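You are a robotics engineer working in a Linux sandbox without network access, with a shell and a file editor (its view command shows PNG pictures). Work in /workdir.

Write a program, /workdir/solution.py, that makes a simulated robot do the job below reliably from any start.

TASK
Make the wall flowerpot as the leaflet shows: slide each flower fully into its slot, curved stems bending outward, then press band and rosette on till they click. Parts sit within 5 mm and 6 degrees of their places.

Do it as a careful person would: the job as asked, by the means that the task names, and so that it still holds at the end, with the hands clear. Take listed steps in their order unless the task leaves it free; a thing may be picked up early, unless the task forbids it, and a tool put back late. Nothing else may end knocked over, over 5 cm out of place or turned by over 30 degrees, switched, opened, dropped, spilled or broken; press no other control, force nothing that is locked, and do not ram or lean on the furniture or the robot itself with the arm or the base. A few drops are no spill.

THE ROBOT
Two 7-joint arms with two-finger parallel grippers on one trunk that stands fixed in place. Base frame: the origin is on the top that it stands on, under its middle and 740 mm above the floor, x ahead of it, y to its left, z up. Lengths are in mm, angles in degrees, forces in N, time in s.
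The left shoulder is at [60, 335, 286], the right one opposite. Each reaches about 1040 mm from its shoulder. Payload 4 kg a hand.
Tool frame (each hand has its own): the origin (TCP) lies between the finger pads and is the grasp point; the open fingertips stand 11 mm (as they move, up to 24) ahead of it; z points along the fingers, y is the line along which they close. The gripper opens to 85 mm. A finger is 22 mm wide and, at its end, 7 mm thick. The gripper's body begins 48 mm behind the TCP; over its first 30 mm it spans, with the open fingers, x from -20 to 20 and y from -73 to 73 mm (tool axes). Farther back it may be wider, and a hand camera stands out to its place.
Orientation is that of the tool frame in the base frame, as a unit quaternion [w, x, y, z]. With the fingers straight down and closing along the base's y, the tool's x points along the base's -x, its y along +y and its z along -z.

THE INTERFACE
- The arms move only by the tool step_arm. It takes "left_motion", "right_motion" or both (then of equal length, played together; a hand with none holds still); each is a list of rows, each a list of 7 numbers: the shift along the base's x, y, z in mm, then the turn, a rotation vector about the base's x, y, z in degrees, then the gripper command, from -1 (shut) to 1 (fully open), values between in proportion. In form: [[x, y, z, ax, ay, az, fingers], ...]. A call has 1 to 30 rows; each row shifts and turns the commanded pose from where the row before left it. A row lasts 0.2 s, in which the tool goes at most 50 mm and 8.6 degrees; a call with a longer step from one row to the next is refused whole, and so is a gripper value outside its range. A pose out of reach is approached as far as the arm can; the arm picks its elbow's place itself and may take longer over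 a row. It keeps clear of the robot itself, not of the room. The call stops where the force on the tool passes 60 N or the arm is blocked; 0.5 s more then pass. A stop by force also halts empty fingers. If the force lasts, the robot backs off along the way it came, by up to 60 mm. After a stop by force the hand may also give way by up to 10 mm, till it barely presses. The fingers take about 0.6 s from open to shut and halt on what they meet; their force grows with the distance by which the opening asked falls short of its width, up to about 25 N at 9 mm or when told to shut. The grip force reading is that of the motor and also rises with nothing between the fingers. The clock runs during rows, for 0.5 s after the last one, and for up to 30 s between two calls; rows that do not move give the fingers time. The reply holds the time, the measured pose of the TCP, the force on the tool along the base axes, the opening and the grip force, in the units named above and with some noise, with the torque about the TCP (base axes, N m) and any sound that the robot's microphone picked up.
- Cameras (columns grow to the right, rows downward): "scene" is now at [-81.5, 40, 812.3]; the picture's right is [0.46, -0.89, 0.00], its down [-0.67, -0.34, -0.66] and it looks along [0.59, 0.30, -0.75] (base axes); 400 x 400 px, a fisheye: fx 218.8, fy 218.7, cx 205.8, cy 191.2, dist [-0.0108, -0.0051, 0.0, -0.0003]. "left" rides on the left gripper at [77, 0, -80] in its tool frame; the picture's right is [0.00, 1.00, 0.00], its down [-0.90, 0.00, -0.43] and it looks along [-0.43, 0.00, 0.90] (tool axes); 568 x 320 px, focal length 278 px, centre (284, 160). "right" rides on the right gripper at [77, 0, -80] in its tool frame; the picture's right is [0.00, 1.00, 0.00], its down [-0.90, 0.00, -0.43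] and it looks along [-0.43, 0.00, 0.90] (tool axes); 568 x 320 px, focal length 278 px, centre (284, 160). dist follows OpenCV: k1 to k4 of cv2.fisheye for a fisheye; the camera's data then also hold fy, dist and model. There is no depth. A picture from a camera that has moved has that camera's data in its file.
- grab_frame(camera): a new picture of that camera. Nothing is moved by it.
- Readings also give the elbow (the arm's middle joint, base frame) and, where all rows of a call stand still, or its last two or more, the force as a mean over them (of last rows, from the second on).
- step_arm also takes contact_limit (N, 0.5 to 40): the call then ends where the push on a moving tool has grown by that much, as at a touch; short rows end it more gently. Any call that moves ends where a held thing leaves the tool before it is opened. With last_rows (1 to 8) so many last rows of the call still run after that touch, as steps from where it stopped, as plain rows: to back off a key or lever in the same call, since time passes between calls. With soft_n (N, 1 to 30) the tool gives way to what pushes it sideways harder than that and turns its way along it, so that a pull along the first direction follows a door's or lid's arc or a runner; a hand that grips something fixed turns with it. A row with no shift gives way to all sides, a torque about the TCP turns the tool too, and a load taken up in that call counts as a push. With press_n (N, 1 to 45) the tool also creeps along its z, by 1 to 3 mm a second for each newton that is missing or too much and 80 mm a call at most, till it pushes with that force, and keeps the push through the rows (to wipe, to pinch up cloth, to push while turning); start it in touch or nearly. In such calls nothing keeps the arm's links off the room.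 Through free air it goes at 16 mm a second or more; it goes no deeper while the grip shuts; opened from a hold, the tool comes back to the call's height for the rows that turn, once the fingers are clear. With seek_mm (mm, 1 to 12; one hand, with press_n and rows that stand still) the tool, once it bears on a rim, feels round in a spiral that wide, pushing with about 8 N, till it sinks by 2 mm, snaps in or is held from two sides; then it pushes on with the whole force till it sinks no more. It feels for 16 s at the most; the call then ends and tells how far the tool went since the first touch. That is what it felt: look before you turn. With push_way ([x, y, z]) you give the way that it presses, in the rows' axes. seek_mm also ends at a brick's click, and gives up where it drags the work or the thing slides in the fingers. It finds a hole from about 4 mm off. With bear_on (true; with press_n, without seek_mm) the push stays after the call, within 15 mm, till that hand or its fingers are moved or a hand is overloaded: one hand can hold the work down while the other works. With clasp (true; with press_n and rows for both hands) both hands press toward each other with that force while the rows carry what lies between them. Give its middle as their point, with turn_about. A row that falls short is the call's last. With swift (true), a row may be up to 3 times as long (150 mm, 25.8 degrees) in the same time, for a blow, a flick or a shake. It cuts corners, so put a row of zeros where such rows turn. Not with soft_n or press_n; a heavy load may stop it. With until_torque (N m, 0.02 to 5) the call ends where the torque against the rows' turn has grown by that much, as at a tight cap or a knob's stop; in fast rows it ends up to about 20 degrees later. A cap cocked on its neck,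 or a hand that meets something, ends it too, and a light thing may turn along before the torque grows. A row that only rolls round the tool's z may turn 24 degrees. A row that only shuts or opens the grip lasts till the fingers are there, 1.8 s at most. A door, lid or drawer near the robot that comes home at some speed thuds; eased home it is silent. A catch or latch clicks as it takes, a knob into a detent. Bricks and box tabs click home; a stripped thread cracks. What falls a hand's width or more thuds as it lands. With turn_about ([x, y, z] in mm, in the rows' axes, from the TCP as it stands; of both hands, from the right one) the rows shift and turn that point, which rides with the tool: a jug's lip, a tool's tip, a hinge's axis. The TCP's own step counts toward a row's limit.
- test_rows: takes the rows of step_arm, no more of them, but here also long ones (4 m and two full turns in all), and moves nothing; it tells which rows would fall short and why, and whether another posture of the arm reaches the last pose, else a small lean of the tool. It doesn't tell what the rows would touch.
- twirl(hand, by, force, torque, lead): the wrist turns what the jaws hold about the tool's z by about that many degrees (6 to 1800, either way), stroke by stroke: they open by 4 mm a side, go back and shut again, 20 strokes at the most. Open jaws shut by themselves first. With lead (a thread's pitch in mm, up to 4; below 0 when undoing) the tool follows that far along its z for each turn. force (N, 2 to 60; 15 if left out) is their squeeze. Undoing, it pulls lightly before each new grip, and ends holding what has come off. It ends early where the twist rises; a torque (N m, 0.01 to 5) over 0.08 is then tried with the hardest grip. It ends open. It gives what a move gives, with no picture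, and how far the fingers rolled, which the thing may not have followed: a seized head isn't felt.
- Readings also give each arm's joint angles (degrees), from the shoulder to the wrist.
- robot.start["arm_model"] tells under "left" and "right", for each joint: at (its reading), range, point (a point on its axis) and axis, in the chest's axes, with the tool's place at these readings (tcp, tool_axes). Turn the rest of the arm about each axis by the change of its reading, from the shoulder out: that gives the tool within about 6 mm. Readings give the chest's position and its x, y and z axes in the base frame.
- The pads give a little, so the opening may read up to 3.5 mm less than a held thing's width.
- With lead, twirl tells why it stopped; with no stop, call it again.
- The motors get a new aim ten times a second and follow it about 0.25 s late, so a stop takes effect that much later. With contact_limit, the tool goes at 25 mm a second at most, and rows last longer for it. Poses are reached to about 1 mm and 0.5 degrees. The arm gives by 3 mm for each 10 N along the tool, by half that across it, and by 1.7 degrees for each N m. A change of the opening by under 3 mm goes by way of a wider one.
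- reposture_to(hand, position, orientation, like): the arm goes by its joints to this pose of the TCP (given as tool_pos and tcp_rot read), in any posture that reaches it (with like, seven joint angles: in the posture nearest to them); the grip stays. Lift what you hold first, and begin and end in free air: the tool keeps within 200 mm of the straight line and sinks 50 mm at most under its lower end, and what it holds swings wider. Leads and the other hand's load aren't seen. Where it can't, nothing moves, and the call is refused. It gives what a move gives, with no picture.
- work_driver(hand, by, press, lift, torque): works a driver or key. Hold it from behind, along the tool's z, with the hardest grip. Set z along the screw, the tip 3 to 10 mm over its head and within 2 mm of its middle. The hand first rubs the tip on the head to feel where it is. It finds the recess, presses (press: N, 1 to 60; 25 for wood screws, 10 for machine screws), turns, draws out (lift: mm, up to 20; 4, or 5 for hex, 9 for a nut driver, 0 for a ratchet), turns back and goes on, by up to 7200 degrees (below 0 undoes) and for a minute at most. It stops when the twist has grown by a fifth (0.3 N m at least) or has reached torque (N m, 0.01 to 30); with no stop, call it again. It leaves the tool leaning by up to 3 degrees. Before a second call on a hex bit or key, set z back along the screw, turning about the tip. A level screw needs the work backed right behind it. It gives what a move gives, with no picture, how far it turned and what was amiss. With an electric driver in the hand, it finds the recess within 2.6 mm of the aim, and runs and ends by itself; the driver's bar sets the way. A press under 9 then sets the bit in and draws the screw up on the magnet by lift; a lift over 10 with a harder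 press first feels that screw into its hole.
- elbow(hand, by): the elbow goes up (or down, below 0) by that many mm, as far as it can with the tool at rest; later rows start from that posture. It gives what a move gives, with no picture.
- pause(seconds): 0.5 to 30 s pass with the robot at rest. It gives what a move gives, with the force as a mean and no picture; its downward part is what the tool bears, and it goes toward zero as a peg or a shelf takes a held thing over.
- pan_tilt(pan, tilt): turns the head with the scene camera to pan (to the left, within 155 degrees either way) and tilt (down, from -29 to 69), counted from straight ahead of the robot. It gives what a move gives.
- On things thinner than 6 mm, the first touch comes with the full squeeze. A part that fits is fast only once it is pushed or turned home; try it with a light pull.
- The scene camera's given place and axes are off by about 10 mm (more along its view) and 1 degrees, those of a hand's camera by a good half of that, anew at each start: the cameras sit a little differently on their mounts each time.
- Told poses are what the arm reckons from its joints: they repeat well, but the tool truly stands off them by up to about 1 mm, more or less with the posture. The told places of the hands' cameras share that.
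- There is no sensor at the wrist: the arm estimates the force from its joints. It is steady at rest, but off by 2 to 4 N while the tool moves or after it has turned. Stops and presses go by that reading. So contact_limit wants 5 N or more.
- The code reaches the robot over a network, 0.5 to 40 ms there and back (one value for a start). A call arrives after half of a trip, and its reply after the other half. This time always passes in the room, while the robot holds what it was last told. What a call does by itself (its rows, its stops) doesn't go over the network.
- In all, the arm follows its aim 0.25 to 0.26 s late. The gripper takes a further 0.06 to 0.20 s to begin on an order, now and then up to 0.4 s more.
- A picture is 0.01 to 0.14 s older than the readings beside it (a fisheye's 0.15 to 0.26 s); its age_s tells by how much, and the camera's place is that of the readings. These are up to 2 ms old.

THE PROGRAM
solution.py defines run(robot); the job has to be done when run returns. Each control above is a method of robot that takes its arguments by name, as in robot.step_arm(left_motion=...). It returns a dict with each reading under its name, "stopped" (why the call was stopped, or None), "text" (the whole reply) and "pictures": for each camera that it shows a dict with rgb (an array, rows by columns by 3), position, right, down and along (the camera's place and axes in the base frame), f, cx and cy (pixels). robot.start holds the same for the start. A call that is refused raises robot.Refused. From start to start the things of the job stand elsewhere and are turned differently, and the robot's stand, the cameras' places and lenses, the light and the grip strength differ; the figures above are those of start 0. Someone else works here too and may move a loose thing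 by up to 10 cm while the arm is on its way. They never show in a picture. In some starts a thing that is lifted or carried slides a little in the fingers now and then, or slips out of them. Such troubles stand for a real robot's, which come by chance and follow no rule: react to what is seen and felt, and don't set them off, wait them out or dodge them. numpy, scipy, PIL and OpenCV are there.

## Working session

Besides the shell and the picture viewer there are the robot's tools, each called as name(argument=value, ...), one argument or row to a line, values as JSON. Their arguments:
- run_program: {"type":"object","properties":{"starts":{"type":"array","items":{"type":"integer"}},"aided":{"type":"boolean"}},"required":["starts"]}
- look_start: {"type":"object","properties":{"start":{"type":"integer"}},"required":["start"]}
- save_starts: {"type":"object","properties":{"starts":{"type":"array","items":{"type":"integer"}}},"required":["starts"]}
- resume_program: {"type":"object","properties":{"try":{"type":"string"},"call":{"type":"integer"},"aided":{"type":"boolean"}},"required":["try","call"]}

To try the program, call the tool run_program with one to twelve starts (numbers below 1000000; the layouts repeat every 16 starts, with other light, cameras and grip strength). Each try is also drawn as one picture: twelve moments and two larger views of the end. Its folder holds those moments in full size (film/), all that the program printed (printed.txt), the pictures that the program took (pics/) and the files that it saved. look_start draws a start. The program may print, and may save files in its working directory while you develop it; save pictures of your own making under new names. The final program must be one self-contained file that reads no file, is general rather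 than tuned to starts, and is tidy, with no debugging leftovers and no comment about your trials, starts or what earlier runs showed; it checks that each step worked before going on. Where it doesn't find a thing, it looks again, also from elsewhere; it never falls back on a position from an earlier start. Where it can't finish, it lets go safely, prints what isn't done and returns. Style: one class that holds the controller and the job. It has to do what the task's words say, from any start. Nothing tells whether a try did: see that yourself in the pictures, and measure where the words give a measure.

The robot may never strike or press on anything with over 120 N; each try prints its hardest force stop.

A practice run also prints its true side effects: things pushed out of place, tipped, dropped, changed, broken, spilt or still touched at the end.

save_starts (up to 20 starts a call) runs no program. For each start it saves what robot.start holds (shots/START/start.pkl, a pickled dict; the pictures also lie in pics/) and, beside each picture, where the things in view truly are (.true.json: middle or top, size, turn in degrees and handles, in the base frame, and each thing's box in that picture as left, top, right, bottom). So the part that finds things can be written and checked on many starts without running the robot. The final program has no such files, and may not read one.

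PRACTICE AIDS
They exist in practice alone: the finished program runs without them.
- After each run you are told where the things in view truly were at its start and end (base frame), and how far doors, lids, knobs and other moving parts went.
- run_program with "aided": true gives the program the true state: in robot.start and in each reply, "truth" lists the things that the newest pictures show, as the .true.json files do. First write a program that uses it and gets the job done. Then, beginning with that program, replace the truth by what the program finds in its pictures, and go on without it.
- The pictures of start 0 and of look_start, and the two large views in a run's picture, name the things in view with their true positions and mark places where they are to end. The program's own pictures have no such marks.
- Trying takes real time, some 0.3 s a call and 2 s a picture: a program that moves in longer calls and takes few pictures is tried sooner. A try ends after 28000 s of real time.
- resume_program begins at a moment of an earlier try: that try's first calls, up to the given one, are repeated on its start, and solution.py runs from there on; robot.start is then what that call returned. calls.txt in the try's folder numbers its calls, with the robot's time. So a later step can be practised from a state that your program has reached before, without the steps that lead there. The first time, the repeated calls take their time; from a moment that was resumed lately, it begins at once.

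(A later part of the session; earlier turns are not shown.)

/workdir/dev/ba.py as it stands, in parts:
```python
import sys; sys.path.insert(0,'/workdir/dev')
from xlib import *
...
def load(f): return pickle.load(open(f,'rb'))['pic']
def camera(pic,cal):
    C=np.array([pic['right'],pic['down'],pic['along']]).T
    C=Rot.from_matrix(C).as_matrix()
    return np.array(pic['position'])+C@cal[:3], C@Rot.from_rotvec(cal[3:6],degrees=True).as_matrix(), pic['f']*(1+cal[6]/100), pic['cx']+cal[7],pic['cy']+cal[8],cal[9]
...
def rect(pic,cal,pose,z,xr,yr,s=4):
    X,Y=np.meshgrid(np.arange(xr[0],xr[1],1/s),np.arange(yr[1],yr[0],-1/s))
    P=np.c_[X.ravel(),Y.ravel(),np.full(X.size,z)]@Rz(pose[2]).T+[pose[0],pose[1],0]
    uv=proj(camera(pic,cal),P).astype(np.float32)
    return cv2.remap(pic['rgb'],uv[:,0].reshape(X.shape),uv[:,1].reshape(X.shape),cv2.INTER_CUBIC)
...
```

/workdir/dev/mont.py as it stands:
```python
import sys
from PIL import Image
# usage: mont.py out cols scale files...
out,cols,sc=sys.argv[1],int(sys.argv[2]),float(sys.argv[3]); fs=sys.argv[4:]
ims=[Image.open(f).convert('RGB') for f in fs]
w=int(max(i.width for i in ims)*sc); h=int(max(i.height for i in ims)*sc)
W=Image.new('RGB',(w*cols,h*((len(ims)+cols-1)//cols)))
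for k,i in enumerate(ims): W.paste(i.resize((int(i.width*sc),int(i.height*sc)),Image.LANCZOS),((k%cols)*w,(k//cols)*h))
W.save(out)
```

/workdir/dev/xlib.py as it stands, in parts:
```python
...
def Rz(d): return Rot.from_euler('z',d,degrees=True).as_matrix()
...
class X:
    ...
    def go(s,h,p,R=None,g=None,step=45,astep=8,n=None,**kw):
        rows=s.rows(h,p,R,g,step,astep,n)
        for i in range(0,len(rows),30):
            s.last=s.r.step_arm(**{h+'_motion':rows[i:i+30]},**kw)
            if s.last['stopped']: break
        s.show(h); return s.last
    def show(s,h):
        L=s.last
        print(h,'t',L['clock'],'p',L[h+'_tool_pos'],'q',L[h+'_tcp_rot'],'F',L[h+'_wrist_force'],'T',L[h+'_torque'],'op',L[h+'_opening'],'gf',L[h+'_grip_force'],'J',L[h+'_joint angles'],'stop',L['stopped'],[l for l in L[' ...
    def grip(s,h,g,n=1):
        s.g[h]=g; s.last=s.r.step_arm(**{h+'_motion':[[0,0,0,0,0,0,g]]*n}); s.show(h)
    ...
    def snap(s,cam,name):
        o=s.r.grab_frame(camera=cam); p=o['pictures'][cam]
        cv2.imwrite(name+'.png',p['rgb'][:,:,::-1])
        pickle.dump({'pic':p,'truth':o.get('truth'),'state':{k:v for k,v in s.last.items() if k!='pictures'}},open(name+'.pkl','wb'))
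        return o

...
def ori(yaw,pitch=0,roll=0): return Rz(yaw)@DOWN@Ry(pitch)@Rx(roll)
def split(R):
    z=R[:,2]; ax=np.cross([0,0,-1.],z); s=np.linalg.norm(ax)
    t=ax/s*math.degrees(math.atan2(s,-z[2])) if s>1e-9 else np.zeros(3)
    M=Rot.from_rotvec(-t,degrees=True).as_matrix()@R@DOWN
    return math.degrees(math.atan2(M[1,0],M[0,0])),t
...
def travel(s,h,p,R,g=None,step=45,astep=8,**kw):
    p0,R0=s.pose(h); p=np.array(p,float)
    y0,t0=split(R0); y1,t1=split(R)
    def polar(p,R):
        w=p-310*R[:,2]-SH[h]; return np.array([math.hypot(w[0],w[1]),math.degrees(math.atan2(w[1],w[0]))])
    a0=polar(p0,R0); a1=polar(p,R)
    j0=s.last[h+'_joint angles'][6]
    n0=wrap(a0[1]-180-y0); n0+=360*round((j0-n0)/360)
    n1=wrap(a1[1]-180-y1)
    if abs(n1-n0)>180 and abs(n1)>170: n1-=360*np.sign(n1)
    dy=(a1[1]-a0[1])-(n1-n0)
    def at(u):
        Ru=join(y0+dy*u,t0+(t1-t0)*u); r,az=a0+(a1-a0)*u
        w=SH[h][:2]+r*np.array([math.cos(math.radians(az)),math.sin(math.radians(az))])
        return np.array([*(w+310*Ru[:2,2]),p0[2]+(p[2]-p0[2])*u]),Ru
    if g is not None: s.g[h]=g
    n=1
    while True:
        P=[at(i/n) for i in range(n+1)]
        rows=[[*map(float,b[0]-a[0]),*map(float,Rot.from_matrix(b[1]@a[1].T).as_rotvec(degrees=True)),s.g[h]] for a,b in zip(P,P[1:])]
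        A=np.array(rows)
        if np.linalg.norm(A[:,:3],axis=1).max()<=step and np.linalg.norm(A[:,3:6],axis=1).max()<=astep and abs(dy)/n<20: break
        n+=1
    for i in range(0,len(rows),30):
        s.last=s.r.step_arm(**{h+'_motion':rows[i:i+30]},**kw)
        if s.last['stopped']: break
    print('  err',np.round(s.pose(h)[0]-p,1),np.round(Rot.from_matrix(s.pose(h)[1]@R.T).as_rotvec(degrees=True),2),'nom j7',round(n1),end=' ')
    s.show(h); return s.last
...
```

View /tmp/a.png

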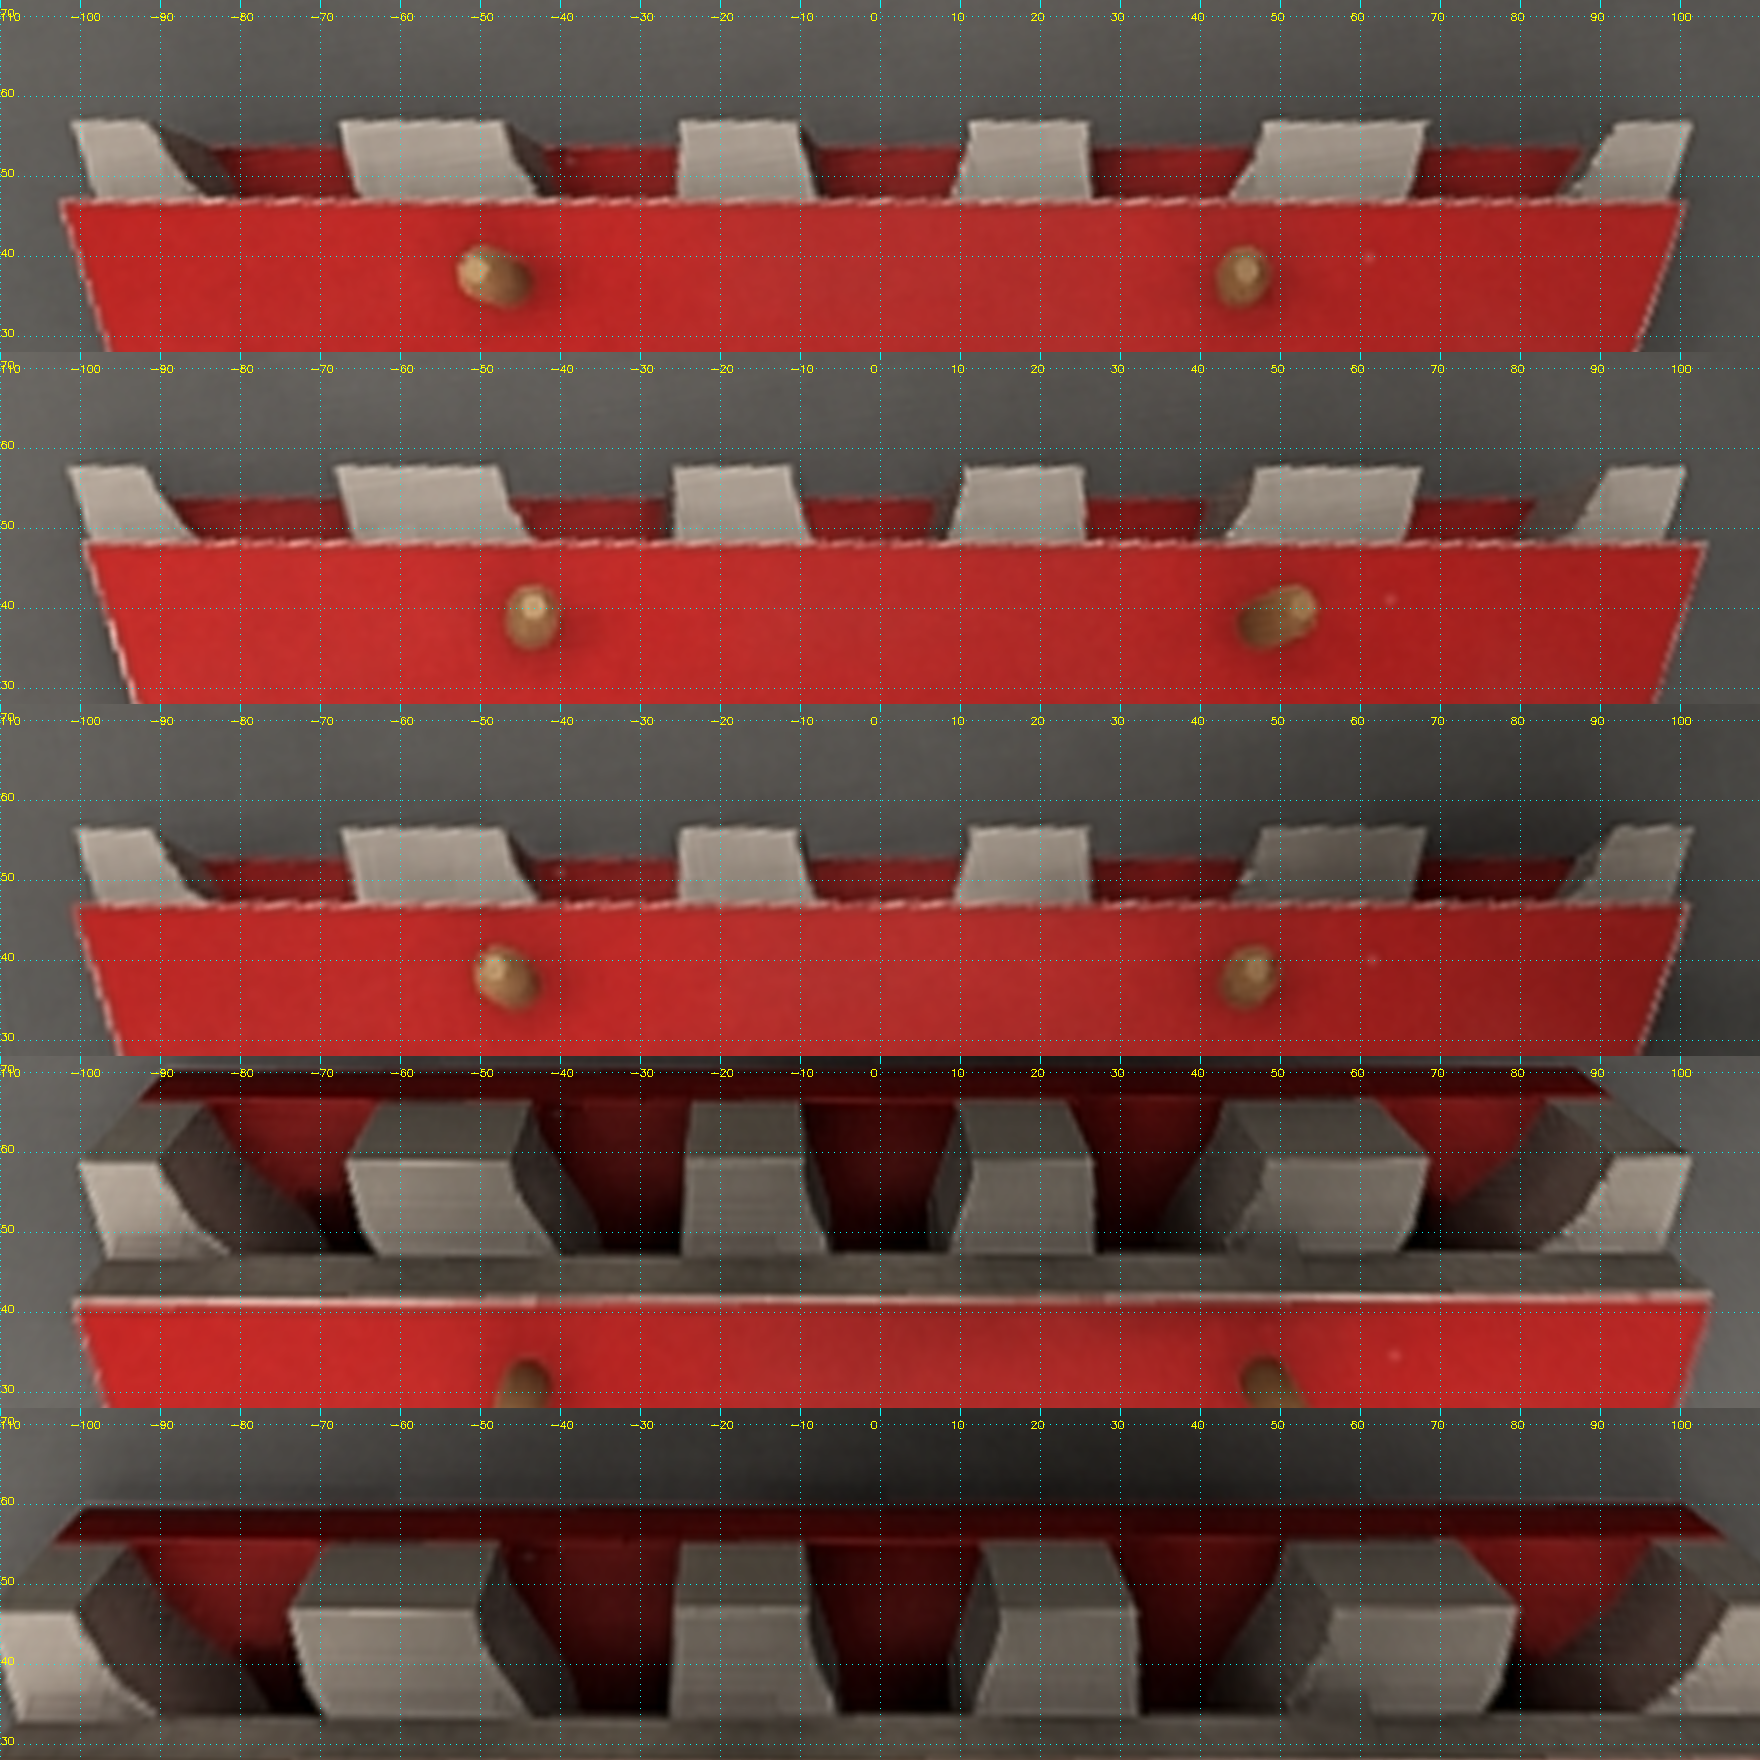

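```bash
cd /workdir && cat > dev/vis.py <<'EOF'
import sys; sys.path.insert(0,'/workdir/dev')
from ba import *
def grid(im,xr,yr,s,step=10):
    im=im.copy()
    for x in range(int(np.ceil(xr[0]/step))*step,int(xr[1]),step):
        X=int(round((x-xr[0])*s)); im[::6,X]=(0,255,255); cv2.putText(im,str(x),(X-10,12),0,.35,(255,255,0))
    for y in range(int(np.ceil(yr[0]/step))*step,int(yr[1]),step):
        Y=int(round((yr[1]-y)*s))
        if Y<im.shape[0]: im[Y,::6]=(0,255,255); cv2.putText(im,str(y),(0,Y),0,.35,(255,255,0))
    return im
def gam(im,g=.6): return (255*(im/255.)**g).astype(np.uint8)
EOF
python3 - <<'EOF'
import sys; sys.path.insert(0,'dev')
from vis import *
v=np.load('dev/v2.npy')
out=[]
for f,pose in (('004_start2/st0',(322,332,85)),('005_start2/s00',(322,332,85)),('005_start2/s01',(322,332,85)),('004_start2/st2',(322,332,85))):
    p=load(f'runs/{f}.pkl'); pose=(pose[0],pose[1],pose[2]+90); print(f,(camera(p,v)[0]-[pose[0],pose[1],0])@Rz(pose[2]))
    out.append(grid(gam(rect(p,v,pose,17,(-115,115),(-35,10),7)),(-115,115),(-35,10),7))
cv2.imwrite('/tmp/a.png',np.vstack(out)[...,::-1])
EOF
```

```text
004_start2/st0 [-10.12134513  -2.35126284 246.17875949]
005_start2/s00 [  7.50777361  -7.88787104 190.47553726]
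005_start2/s01 [  8.44570142 -96.39008481 162.42129601]
004_start2/st2 [  44.81548397 -111.7432017   246.0822229 ]
```

View /tmp/a.png

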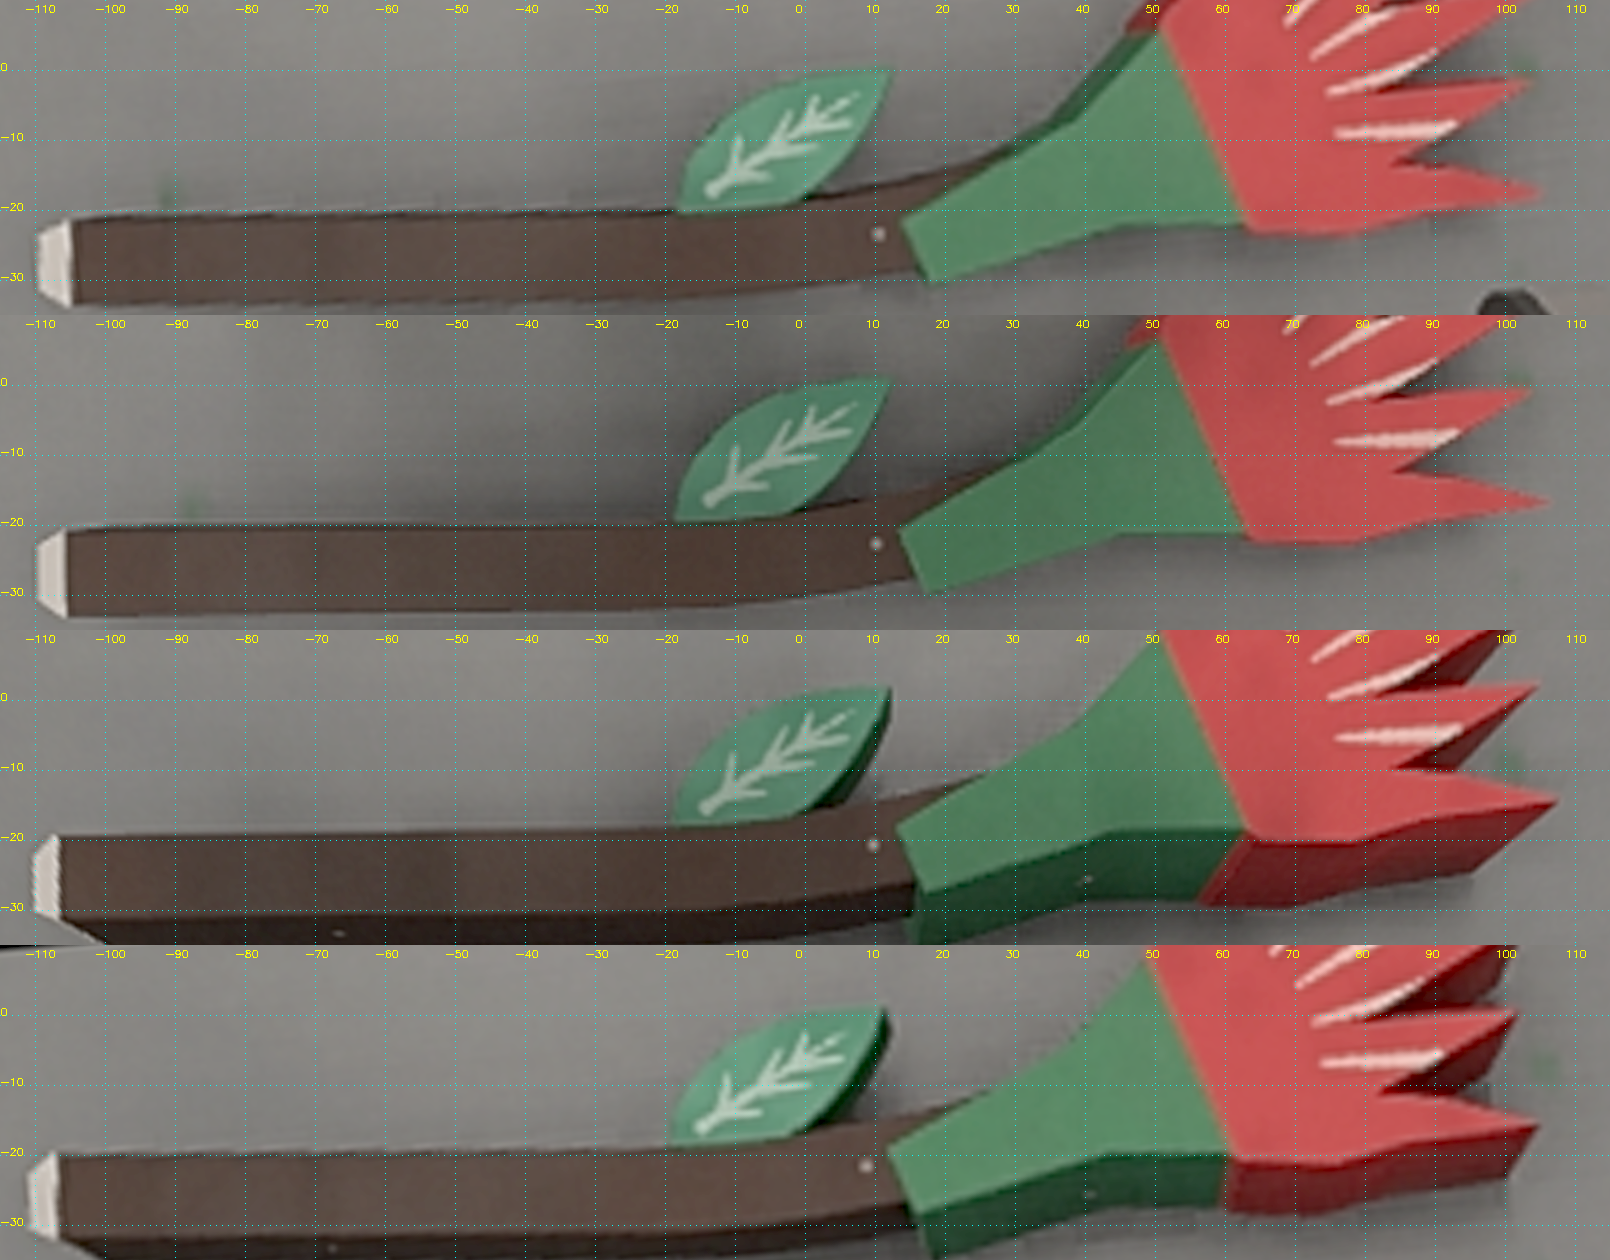

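```bash
cd /workdir && python3 - <<'EOF'
s=open('dev/xlib.py').read()
s=s.replace("j0=s.last[h+'_joint angles'][6]\n","j0=s.last[h+'_joint angles'][6]*(1 if h=='left' else -1)\n")
s+='''
def truth(x,cam='left',name=None):
    o=x.snap(cam,name or f'p{x.n:03d}'); x.n+=1
    for t in o['truth']:
        key=t['name'].split()[-1]
        if key=='stem': key={(54,243):'tulA',(53,243):'tulB',(56,250):'yel',(65,213):'redB',(67,214):'redA'}.get((int(t['size'][0]),int(t['size'][1])),'?'+str(t['size']))
        x.T[key]=t
    return x.T
def tshow(x,*keys): print('   TRUE',[(k,x.T[k]['centre'],x.T[k]['yaw'],x.T[k]['tilt'],x.T[k]['foot_top_z']) for k in keys if k in x.T])
def gap(mm): return mm/85*2-1
X.truth=truth; X.tshow=tshow; X.T={}
'''
open('dev/xlib.py','w').write(s)
EOF
cat > dev/e4.py <<'EOF'
def run(robot):
    x=X(robot); h='left'
    x.travel('right',[300,-560,330],ori(0))
    x.last=robot.elbow(hand='right',by=100); x.show('right')
    x.travel(h,[400,170,200],ori(0))
    print('pure rolls')
    x.last=robot.step_arm(left_motion=[[0,0,0,0,0,22,1]]*8); x.show(h)
    x.last=robot.step_arm(left_motion=[[0,0,0,0,0,-8,1]]*11); x.show(h)
    x.last=robot.elbow(hand=h,by=100); x.show(h); print(x.last['text'][-300:])
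    x.travel(h,[350,170,110],ori(90))
    x.last=robot.pause(seconds=4)
    T=x.truth(); x.tshow('flowerpot')
    def potpt(u,v,z):
        t=T['flowerpot']; return np.array([*t['centre'][:2],0])+Rz(t['yaw'])@[u,v,z]
    y=T['flowerpot']['yaw']
    x.travel(h,potpt(0,-12,100),ori(y),g=gap(30)); x.truth(); x.tshow('flowerpot')
    x.last=robot.pause(seconds=1); x.show(h)
    x.go(h,potpt(0,-12,56),ori(y)); x.truth()
    x.grip(h,-1); x.truth(); x.tshow('flowerpot')
    x.last=robot.pause(seconds=1); x.show(h)
    x.go(h,x.pose(h)[0]+[0,0,6],ori(y),n=3); x.last=robot.pause(seconds=1); x.show(h); x.truth(); x.tshow('flowerpot')
    x.travel(h,[345,150,62],ori(0),step=15,astep=4); x.truth(); x.tshow('flowerpot')
    x.travel(h,[345,150,62],ori(90),step=15,astep=4); x.truth(); x.tshow('flowerpot')
    x.go(h,[345,150,56],ori(90),n=3); x.grip(h,gap(30)); x.go(h,[345,150,110],ori(90)); x.truth(); x.tshow('flowerpot')
    # rosette out of the way
    x.travel(h,[330,60,200],ori(180)); x.truth(); x.tshow('rosette')
    c=np.array(T['rosette']['centre'],float)
    x.travel(h,c+[0,0,80],ori(90,0,0),g=gap(60)); x.truth()
    x.go(h,[c[0],c[1],21],None); x.grip(h,-1); x.truth(); x.tshow('rosette')
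    x.go(h,[c[0],c[1],70],None); x.truth(); x.tshow('rosette')
    x.travel(h,[390,-190,70],ori(90)); x.go(h,[390,-190,22]); x.grip(h,gap(60)); x.go(h,[390,-190,120]); x.truth(); x.tshow('rosette')
    # yellow
    x.travel(h,[300,560,250],ori(180)); x.truth(); x.tshow('yel')
    t=T['yel']; ya=t['yaw']
    g=np.array([*t['centre'][:2],0])+Rz(ya)@[0,-125+82,0]
    x.travel(h,g+[0,0,80],ori(ya+90),g=gap(30)); x.truth(); x.tshow('yel')
    x.go(h,g+[0,0,27],ori(ya+90)); x.truth(); x.grip(h,-1); x.truth(); x.tshow('yel')
    x.go(h,g+[0,0,75],ori(ya+90)); x.truth(); x.tshow('yel')
    y=T['flowerpot']['yaw']
    x.travel(h,potpt(0,57.5+82+12,75),ori(y+90)); x.truth(); x.tshow('yel','flowerpot')
    y=T['flowerpot']['yaw']
    x.go(h,potpt(0,57.5+82+12,31),ori(y+90)); x.truth(); x.tshow('yel','flowerpot')
EOF
cat dev/xlib.py dev/e4.py > solution.py
```

```text
(no output)
```

run_program(
  starts=[2],
  aided=true,
)

```text
start 2: the program ran to its end; ended at 83 s after 57 calls; force stops 0; side effects: wp stem2 is still touched; picture: runs/006_start2/film.png
truly, at the start (base frame, mm): slotted flowerpot middle [347.0, 164.0, 19.0], turned 81.0 degrees; aster stem middle [322.0, 332.0, 11.0], turned 85.0 degrees; tulip stem middle [301.0, -102.0, 11.0], turned 89.0 degrees; aster stem middle [201.0, 546.0, 11.0], turned 99.0 degrees; tulip stem middle [278.0, 445.0, 11.0], turned 85.0 degrees; aster stem middle [246.0, -9.0, 11.0], turned 98.0 degrees; scalloped rim band middle [287.0, -286.0, 6.0], turned 72.0 degrees; foam rosette middle [195.0, 150.0, 8.0], turned -37.0 degrees
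truly, at the end (base frame, mm): slotted flowerpot middle [327.0, 151.0, 19.0], turned 90.0 degrees; aster stem middle [322.0, 332.0, 11.0], turned 85.0 degrees; tulip stem middle [301.0, -102.0, 11.0], turned 89.0 degrees; aster stem middle [134.0, 150.0, 54.0], turned 90.0 degrees; tulip stem middle [278.0, 445.0, 11.0], turned 85.0 degrees; aster stem middle [246.0, -9.0, 11.0], turned 98.0 degrees; scalloped rim band middle [287.0, -286.0, 6.0], turned 72.0 degrees; foam rosette middle [195.0, 150.0, 8.0], turned -38.0 degrees; folded white t-shirt middle [301.0, -525.0, 30.0], turned 91.0 degrees; folded blue t-shirt middle [306.0, -519.0, 10.0], turned 89.0 degrees; leaflet middle [-128.0, 282.0, 133.0], turned 91.0 degrees
0.002] F [-1.2, -1.1, 7.1] T [0.62, -0.03, -0.08] op 0.0 gf 27.1 J [34.0, 72.9, -62.8, 65.0, 62.3, 74.0, -1.1] stop None []
left t 66.1 p [390.3, -191.1, 24.9] q [-0.001, 0.708, -0.706, 0.002] F [-0.5, -2.2, 1.8] T [0.74, 0.03, -0.13] op 60.0 gf 0.0 J [34.0, 73.0, -62.7, 64.9, 62.2, 74.1, -0.9] stop None []
left t 67.3 p [389.3, -189.5, 117.3] q [-0.001, 0.708, -0.706, 0.002] F [-1.2, -1.3, 1.8] T [0.63, -0.03, -0.24] op 60.0 gf 0.0 J [34.1, 66.0, -66.0, 61.3, 57.4, 82.4, 1.9] stop None []
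   TRUE [('rosette', [195.0, 150.0, 8.0], -38.0, 0, [0.0, 16.0])]
  err [-0.7  0.7  0.2] [0.   0.   0.11] nom j7 43 left t 73.2 p [299.3, 560.7, 250.2] q [0.0, 1.0, 0.001, 0.0] F [0.0, -3.6, 3.8] T [1.15, 0.03, -0.32] op 60.0 gf 0.0 J [-103.5, 32.6, -88.5, 108.3, 34.0, 73.9, 4.5] stop None []
   TRUE [('yel', [201.0, 546.0, 11.0], 99.0, 0, [0.0, 22.0])]
  err [ 1.1 -0.1 -0.3] [-0.22 -0.13 -0.05] nom j7 41 left t 74.6 p [244.6, 552.6, 79.7] q [0.002, 0.997, 0.078, 0.001] F [-0.8, -2.6, 1.8] T [1.01, 0.08, -0.27] op 30.0 gf 0.0 J [-96.1, 40.9, -65.4, 131.8, 57.0, 44.9, -19.1] stop None []
   TRUE [('yel', [201.0, 546.0, 11.0], 99.0, 0, [0.0, 22.0])]
left t 75.7 p [242.6, 552.4, 27.1] q [-0.001, 0.997, 0.078, -0.001] F [-0.6, -3.1, 1.7] T [0.95, 0.01, -0.23] op 30.0 gf 0.2 J [-88.2, 46.3, -54.1, 134.7, 71.8, 38.2, -31.7] stop None []
left t 76.6 p [242.8, 552.3, 27.5] q [0.0, 0.997, 0.078, -0.002] F [0.1, -2.8, 1.9] T [0.97, 0.05, -0.32] op 12.0 gf 34.1 J [-88.3, 46.3, -54.2, 134.6, 71.6, 38.3, -31.4] stop None []
   TRUE [('yel', [201.0, 545.0, 11.0], 99.0, 0, [0.0, 22.0])]
left t 77.5 p [243.4, 553.3, 75.3] q [0.0, 0.997, 0.078, -0.001] F [-1.5, -1.5, 3.9] T [0.68, -0.09, -0.38] op 12.0 gf 33.7 J [-94.8, 40.5, -63.2, 132.1, 57.5, 43.5, -19.3] stop None []
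   TRUE [('yel', [202.0, 546.0, 59.0], 99.0, 0, [48.0, 70.0])]
  err [-0.3 -0.4 -0.3] [ 0.11 -0.   -0.11] nom j7 -58 left t 81.2 p [175.2, 150.6, 74.7] q [-0.001, 1.0, -0.001, 0.0] F [-2.3, -1.3, 2.8] T [0.76, -0.08, -0.28] op 12.0 gf 34.2 J [7.0, 40.4, -73.2, 145.0, 65.4, 43.1, -133.2] stop None []
   TRUE [('yel', [133.0, 150.0, 58.0], 90.0, 0, [47.0, 69.0]), ('flowerpot', [327.0, 151.0, 19.0], 90.0, 0, [0.0, 38.0])]
left t 82.9 p [176.5, 149.9, 70.0] q [-0.004, 1.0, -0.002, -0.001] F [-0.8, -1.3, 1.4] T [0.63, 0.1, -0.31] op 12.0 gf 33.8 J [5.7, 55.0, -85.8, 144.7, 70.4, 60.0, -143.5] stop None []
   TRUE [('yel', [134.0, 150.0, 54.0], 90.0, 1, [43.0, 65.0]), ('flowerpot', [327.0, 151.0, 19.0], 90.0, 0, [0.0, 38.0])]
```

```bash
cd /workdir/runs/006*; cat > /workdir/dev/pr.sh <<'EOF'
#!/bin/bash
sed 's/ q \[[^]]*\]//; s/stop None \[\]//; s/, /,/g' $1/printed.txt | cut -c1-250
EOF
chmod +x /workdir/dev/pr.sh; /workdir/dev/pr.sh .; tail -3 calls.txt; python3 /workdir/dev/mont.py /tmp/a.png 4 .8 p0*.png
```

```text
  err [-0.5 -0.6  0.1] [-0.11 -0.23 -0.34] nom j7 137 right t 10.3 p [299.5,-560.6,330.1] F [2.4,0.5,1.5] T [-0.01,0.36,-0.15] op 85.2 gf 0.1 J [10.1,3.4,58.4,100.3,-3.0,77.8,-131.4] 
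right t 11.1 p [300.0,-560.4,330.2] F [1.2,1.5,0.9] T [-0.17,0.18,-0.22] op 85.2 gf 0.1 J [10.2,3.4,58.4,100.3,-3.0,77.8,-131.3] 
  err [-0.1 -0.6  0. ] [0.   0.   0.11] nom j7 154 left t 12.6 p [399.9,169.4,200.0] F [0.3,-0.3,2.4] T [0.09,-0.02,-0.06] op 85.2 gf 0.1 J [9.6,17.7,-19.7,108.1,7.1,55.4,147.4] 
pure rolls
left t 15.5 p [399.3,169.7,200.5] F [-1.8,-1.7,2.7] T [0.7,-0.18,-0.28] op 85.2 gf 0.2 J [80.2,42.2,90.7,110.4,-43.9,75.4,28.3] 
left t 18.2 p [399.7,169.7,199.9] F [0.0,-2.3,0.8] T [0.78,0.15,-0.17] op 85.2 gf 0.0 J [73.2,26.4,67.3,110.2,-27.7,61.9,98.0] 
left t 20.0 p [399.9,169.9,200.2] F [-0.4,-1.5,1.9] T [0.58,-0.03,-0.21] op 85.2 gf 0.1 J [53.5,18.0,36.6,109.7,-12.8,56.4,80.9] 
_torque: [0.08,-0.07,-0.21]
right_opening: 85.2
right_grip_force: 0.0
right_joint angles: [10.2,3.4,58.4,100.3,-3.0,77.8,-131.3]
right_elbow: [90.9,-332.9,706.0]
chest position: [-0.1,-0.1,286.0]
chest axes: [[1.0,0.0,0.0],[0.0,1.0,0.0],[0.0,0.0,1.0]]
head pan,tilt: [12.6,59.2]
  err [-0.6  0.7  0. ] [ 0.16  0.16 -0.16] nom j7 60 left t 21.2 p [349.4,170.7,110.0] F [-1.3,-1.8,1.4] T [0.64,-0.11,-0.21] op 85.2 gf 0.0 J [52.6,22.8,31.0,124.9,-19.3,37.0,82.2] 
   TRUE [('flowerpot',[347.0,164.0,19.0],81.0,0,[0.0,38.0])]
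  err [ 0.  -0.2 -0.7] [-0.11 -0.4   0.08] nom j7 69 left t 26.6 p [358.9,161.9,99.3] F [-0.9,-1.4,1.8] T [0.53,-0.02,-0.12] op 29.6 gf 0.1 J [49.7,24.8,26.9,123.9,-19.3,34.8,89.9] 
   TRUE [('flowerpot',[347.0,164.0,19.0],81.0,0,[0.0,38.0])]
left t 28.2 p [358.8,161.7,99.6] F [-1.6,-1.7,1.8] T [0.51,-0.12,-0.12] op 29.6 gf 0.2 J [49.7,24.7,26.9,124.0,-19.4,34.8,89.9] 
left t 28.9 p [359.5,161.8,55.7] F [0.3,-2.7,2.1] T [0.68,0.14,-0.22] op 29.6 gf 0.1 J [45.3,31.1,21.7,125.3,-23.8,27.9,93.7] 
left t 30.0 p [359.5,161.9,55.8] F [-0.1,-1.8,2.4] T [0.58,0.06,-0.18] op 6.0 gf 31.7 J [45.3,31.0,21.6,125.4,-23.8,27.7,93.8] 
   TRUE [('flowerpot',[341.0,165.0,19.0],82.0,0,[0.0,38.0])]
left t 31.6 p [359.5,161.9,55.8] F [-0.2,-1.6,2.3] T [0.53,0.05,-0.21] op 6.0 gf 31.9 J [45.3,31.0,21.6,125.3,-23.8,27.8,93.8] 
left t 32.7 p [359.1,161.8,61.8] F [0.5,-1.3,0.5] T [0.57,0.12,-0.21] op 6.0 gf 32.3 J [45.3,30.0,21.9,125.4,-23.2,28.4,93.7] 
left t 34.2 p [359.0,161.9,61.5] F [0.1,-0.8,0.9] T [0.5,0.02,-0.21] op 6.0 gf 31.4 J [45.3,30.0,21.8,125.4,-23.2,28.4,93.8] 
   TRUE [('flowerpot',[341.0,165.0,25.0],81.0,0,[5.0,44.0])]
  err [-0.6 -0.8 -0.5] [-0.11  0.   -0.23] nom j7 147 left t 39.0 p [344.4,149.2,61.5] F [2.0,-1.4,0.7] T [0.17,0.23,0.02] op 6.0 gf 32.0 J [32.7,28.7,0.8,126.0,-0.9,25.3,149.0] 
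   TRUE [('flowerpot',[344.0,168.0,25.0],0.0,0,[5.0,45.0])]
  err [-0.7 -0.6 -0.1] [-0.32  0.    0.  ] nom j7 57 left t 44.1 p [344.3,149.4,61.9] F [-1.6,-0.2,1.6] T [0.54,-0.16,-0.19] op 6.0 gf 31.6 J [51.6,30.0,26.3,126.8,-28.1,28.7,86.6] 
   TRUE [('flowerpot',[326.0,149.0,25.0],90.0,1,[5.0,45.0])]
left t 45.3 p [345.5,149.6,56.0] F [-2.1,-0.5,3.5] T [0.43,-0.24,-0.19] op 6.0 gf 32.1 J [51.3,31.1,25.8,126.5,-28.3,28.1,86.7] 
left t 46.4 p [345.4,150.0,55.9] F [-1.1,-1.1,4.3] T [0.49,-0.11,-0.2] op 30.0 gf 0.1 J [51.3,31.1,25.8,126.5,-28.3,28.1,86.7] 
left t 47.3 p [344.4,150.4,110.8] F [-3.1,-2.4,2.6] T [0.73,-0.38,-0.33] op 30.0 gf 0.1 J [56.5,23.2,31.9,124.2,-20.4,37.3,79.4] 
   TRUE [('flowerpot',[327.0,151.0,19.0],90.0,0,[0.0,38.0])]
  err [-0.3 -0.4 -1.9] [0.34 0.23 0.  ] nom j7 -46 left t 50.4 p [329.7,59.6,198.1] F [-1.9,-0.6,3.2] T [0.52,-0.08,-0.26] op 30.0 gf 0.1 J [89.4,25.6,61.9,108.9,-25.6,61.2,-16.9] 
   TRUE [('rosette',[195.0,150.0,8.0],-37.0,0,[0.0,16.0])]
  err [0.  0.3 0.3] [ 0.08  0.08 -0.16] nom j7 36 left t 53.3 p [195.0,150.3,88.3] F [-1.1,-0.2,2.5] T [0.49,-0.15,-0.19] op 60.0 gf 0.0 J [78.1,16.6,31.1,144.3,-22.1,23.1,62.7] 
left t 58.5 p [195.5,149.9,39.3] F [-2.3,-1.3,4.3] T [0.61,-0.29,-0.13] op 60.0 gf 0.1 J [7.7,50.8,-69.2,144.8,78.7,47.5,-50.2] 
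left t 60.0 p [195.6,149.7,40.2] F [-0.6,-0.9,7.2] T [0.54,-0.11,-0.22] op 0.0 gf 24.1 J [7.6,50.6,-69.3,144.8,78.4,47.5,-50.0] 
   TRUE [('rosette',[195.0,150.0,8.0],-38.0,0,[0.0,16.0])]
left t 60.9 p [195.4,150.0,55.4] F [0.7,0.1,3.1] T [0.31,0.19,-0.26] op 0.0 gf 26.9 J [5.4,47.8,-72.3,144.1,73.2,47.6,-45.8] stop stopped in row 1 (left hand): the held thing left the tool; the commanded pose is now the measured one []
   TRUE [('rosette',[195.0,150.0,8.0],-38.0,0,[0.0,16.0])]
  err [ 0.4  0.5 -0.4] [0.   0.   0.16] nom j7 32 left t 63.4 p [390.4,-189.5,69.6] F [-1.5,-1.6,1.3] T [0.64,-0.08,-0.15] op 0.0 gf 27.4 J [33.6,69.9,-65.4,63.6,60.6,78.6,0.1] 
left t 64.3 p [390.2,-191.1,24.9] F [-1.2,-1.1,7.1] T [0.62,-0.03,-0.08] op 0.0 gf 27.1 J [34.0,72.9,-62.8,65.0,62.3,74.0,-1.1] 
left t 66.1 p [390.3,-191.1,24.9] F [-0.5,-2.2,1.8] T [0.74,0.03,-0.13] op 60.0 gf 0.0 J [34.0,73.0,-62.7,64.9,62.2,74.1,-0.9] 
left t 67.3 p [389.3,-189.5,117.3] F [-1.2,-1.3,1.8] T [0.63,-0.03,-0.24] op 60.0 gf 0.0 J [34.1,66.0,-66.0,61.3,57.4,82.4,1.9] 
   TRUE [('rosette',[195.0,150.0,8.0],-38.0,0,[0.0,16.0])]
  err [-0.7  0.7  0.2] [0.   0.   0.11] nom j7 43 left t 73.2 p [299.3,560.7,250.2] F [0.0,-3.6,3.8] T [1.15,0.03,-0.32] op 60.0 gf 0.0 J [-103.5,32.6,-88.5,108.3,34.0,73.9,4.5] 
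   TRUE [('yel',[201.0,546.0,11.0],99.0,0,[0.0,22.0])]
  err [ 1.1 -0.1 -0.3] [-0.22 -0.13 -0.05] nom j7 41 left t 74.6 p [244.6,552.6,79.7] F [-0.8,-2.6,1.8] T [1.01,0.08,-0.27] op 30.0 gf 0.0 J [-96.1,40.9,-65.4,131.8,57.0,44.9,-19.1] 
   TRUE [('yel',[201.0,546.0,11.0],99.0,0,[0.0,22.0])]
left t 75.7 p [242.6,552.4,27.1] F [-0.6,-3.1,1.7] T [0.95,0.01,-0.23] op 30.0 gf 0.2 J [-88.2,46.3,-54.1,134.7,71.8,38.2,-31.7] 
left t 76.6 p [242.8,552.3,27.5] F [0.1,-2.8,1.9] T [0.97,0.05,-0.32] op 12.0 gf 34.1 J [-88.3,46.3,-54.2,134.6,71.6,38.3,-31.4] 
   TRUE [('yel',[201.0,545.0,11.0],99.0,0,[0.0,22.0])]
left t 77.5 p [243.4,553.3,75.3] F [-1.5,-1.5,3.9] T [0.68,-0.09,-0.38] op 12.0 gf 33.7 J [-94.8,40.5,-63.2,132.1,57.5,43.5,-19.3] 
   TRUE [('yel',[202.0,546.0,59.0],99.0,0,[48.0,70.0])]
  err [-0.3 -0.4 -0.3] [ 0.11 -0.   -0.11] nom j7 -58 left t 81.2 p [175.2,150.6,74.7] F [-2.3,-1.3,2.8] T [0.76,-0.08,-0.28] op 12.0 gf 34.2 J [7.0,40.4,-73.2,145.0,65.4,43.1,-133.2] 
   TRUE [('yel',[133.0,150.0,58.0],90.0,0,[47.0,69.0]),('flowerpot',[327.0,151.0,19.0],90.0,0,[0.0,38.0])]
left t 82.9 p [176.5,149.9,70.0] F [-0.8,-1.3,1.4] T [0.63,0.1,-0.31] op 12.0 gf 33.8 J [5.7,55.0,-85.8,144.7,70.4,60.0,-143.5] 
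   TRUE [('yel',[134.0,150.0,54.0],90.0,1,[43.0,65.0]),('flowerpot',[327.0,151.0,19.0],90.0,0,[0.0,38.0])]
55 81.2 s grab_frame
56 82.9 s step_arm
57 82.9 s grab_frame
```

View /tmp/a.png

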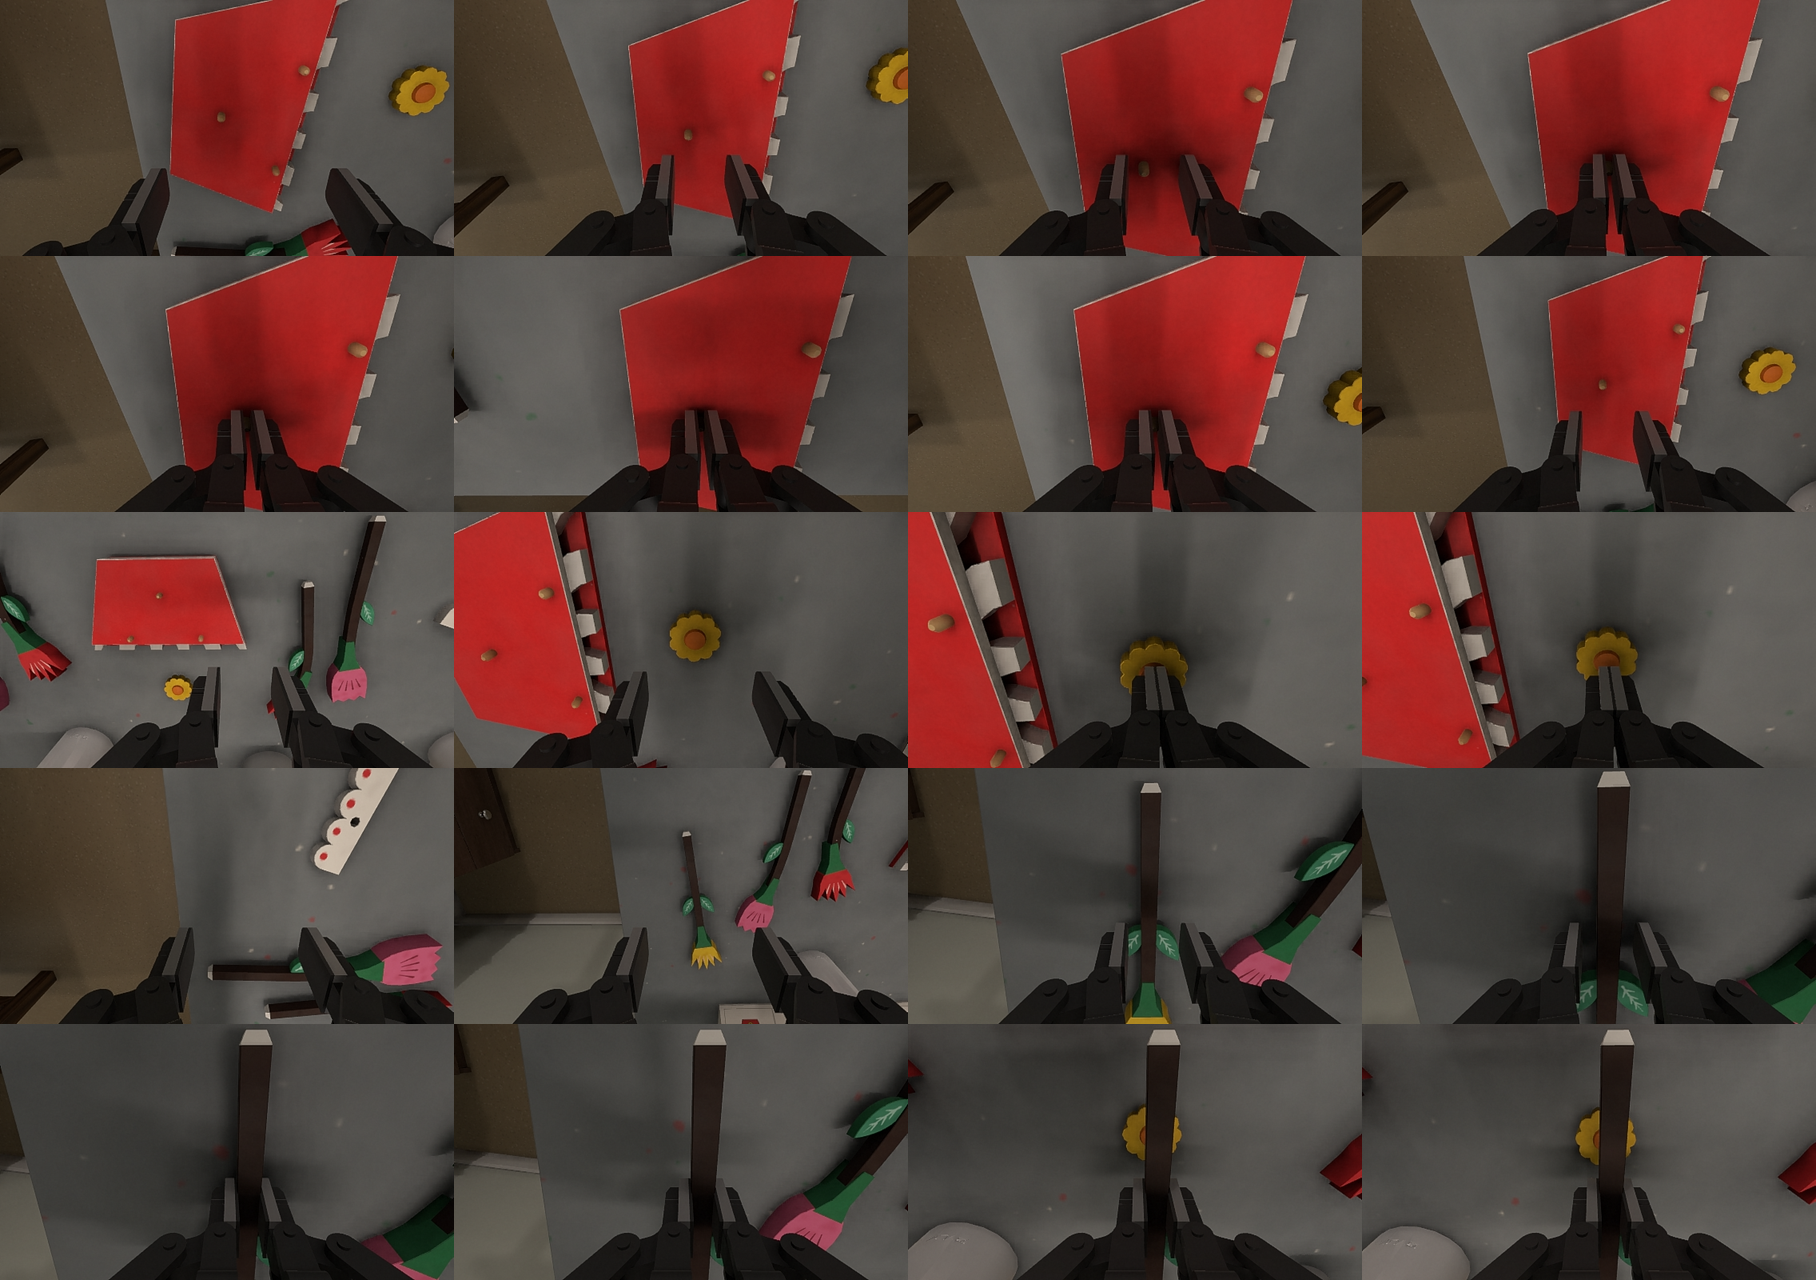

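```bash
cd /workdir && python3 - <<'EOF'
import sys; sys.path.insert(0,'dev')
from vis import *
v=np.load('dev/v2.npy')
out=[]
for f,pose,z in (('006_start2/p015',(201,546,99),19),('006_start2/p016',(201,546,99),19),('004_start2/st1',(201,546,99),19),('005_start2/s03',(201,546,99),19),('005_start2/s04',(201,546,99),19),('004_start2/st2',(201,546,99),19)):
    p=load(f'runs/{f}.pkl'); pose=(pose[0],pose[1],pose[2]+90); print(f,(camera(p,v)[0]-[pose[0],pose[1],0])@Rz(pose[2]))
    out.append(grid(gam(rect(p,v,pose,z,(-135,-10),(-14,14),10)),(-135,-10),(-14,14),10,5))
cv2.imwrite('/tmp/a.png',np.vstack(out)[...,::-1])
EOF
```

```text
006_start2/p015 [-120.32055895   -7.29843717  112.37736197]
006_start2/p016 [-120.65052165   -7.45387736  112.66897832]
004_start2/st1 [-10.20619978   0.06021863 246.68436981]
005_start2/s03 [  8.61697009 -95.21864382 163.11724148]
005_start2/s04 [ -9.63632885   9.37983939 191.09362389]
004_start2/st2 [-69.5821683  111.02807727 246.0822229 ]
```

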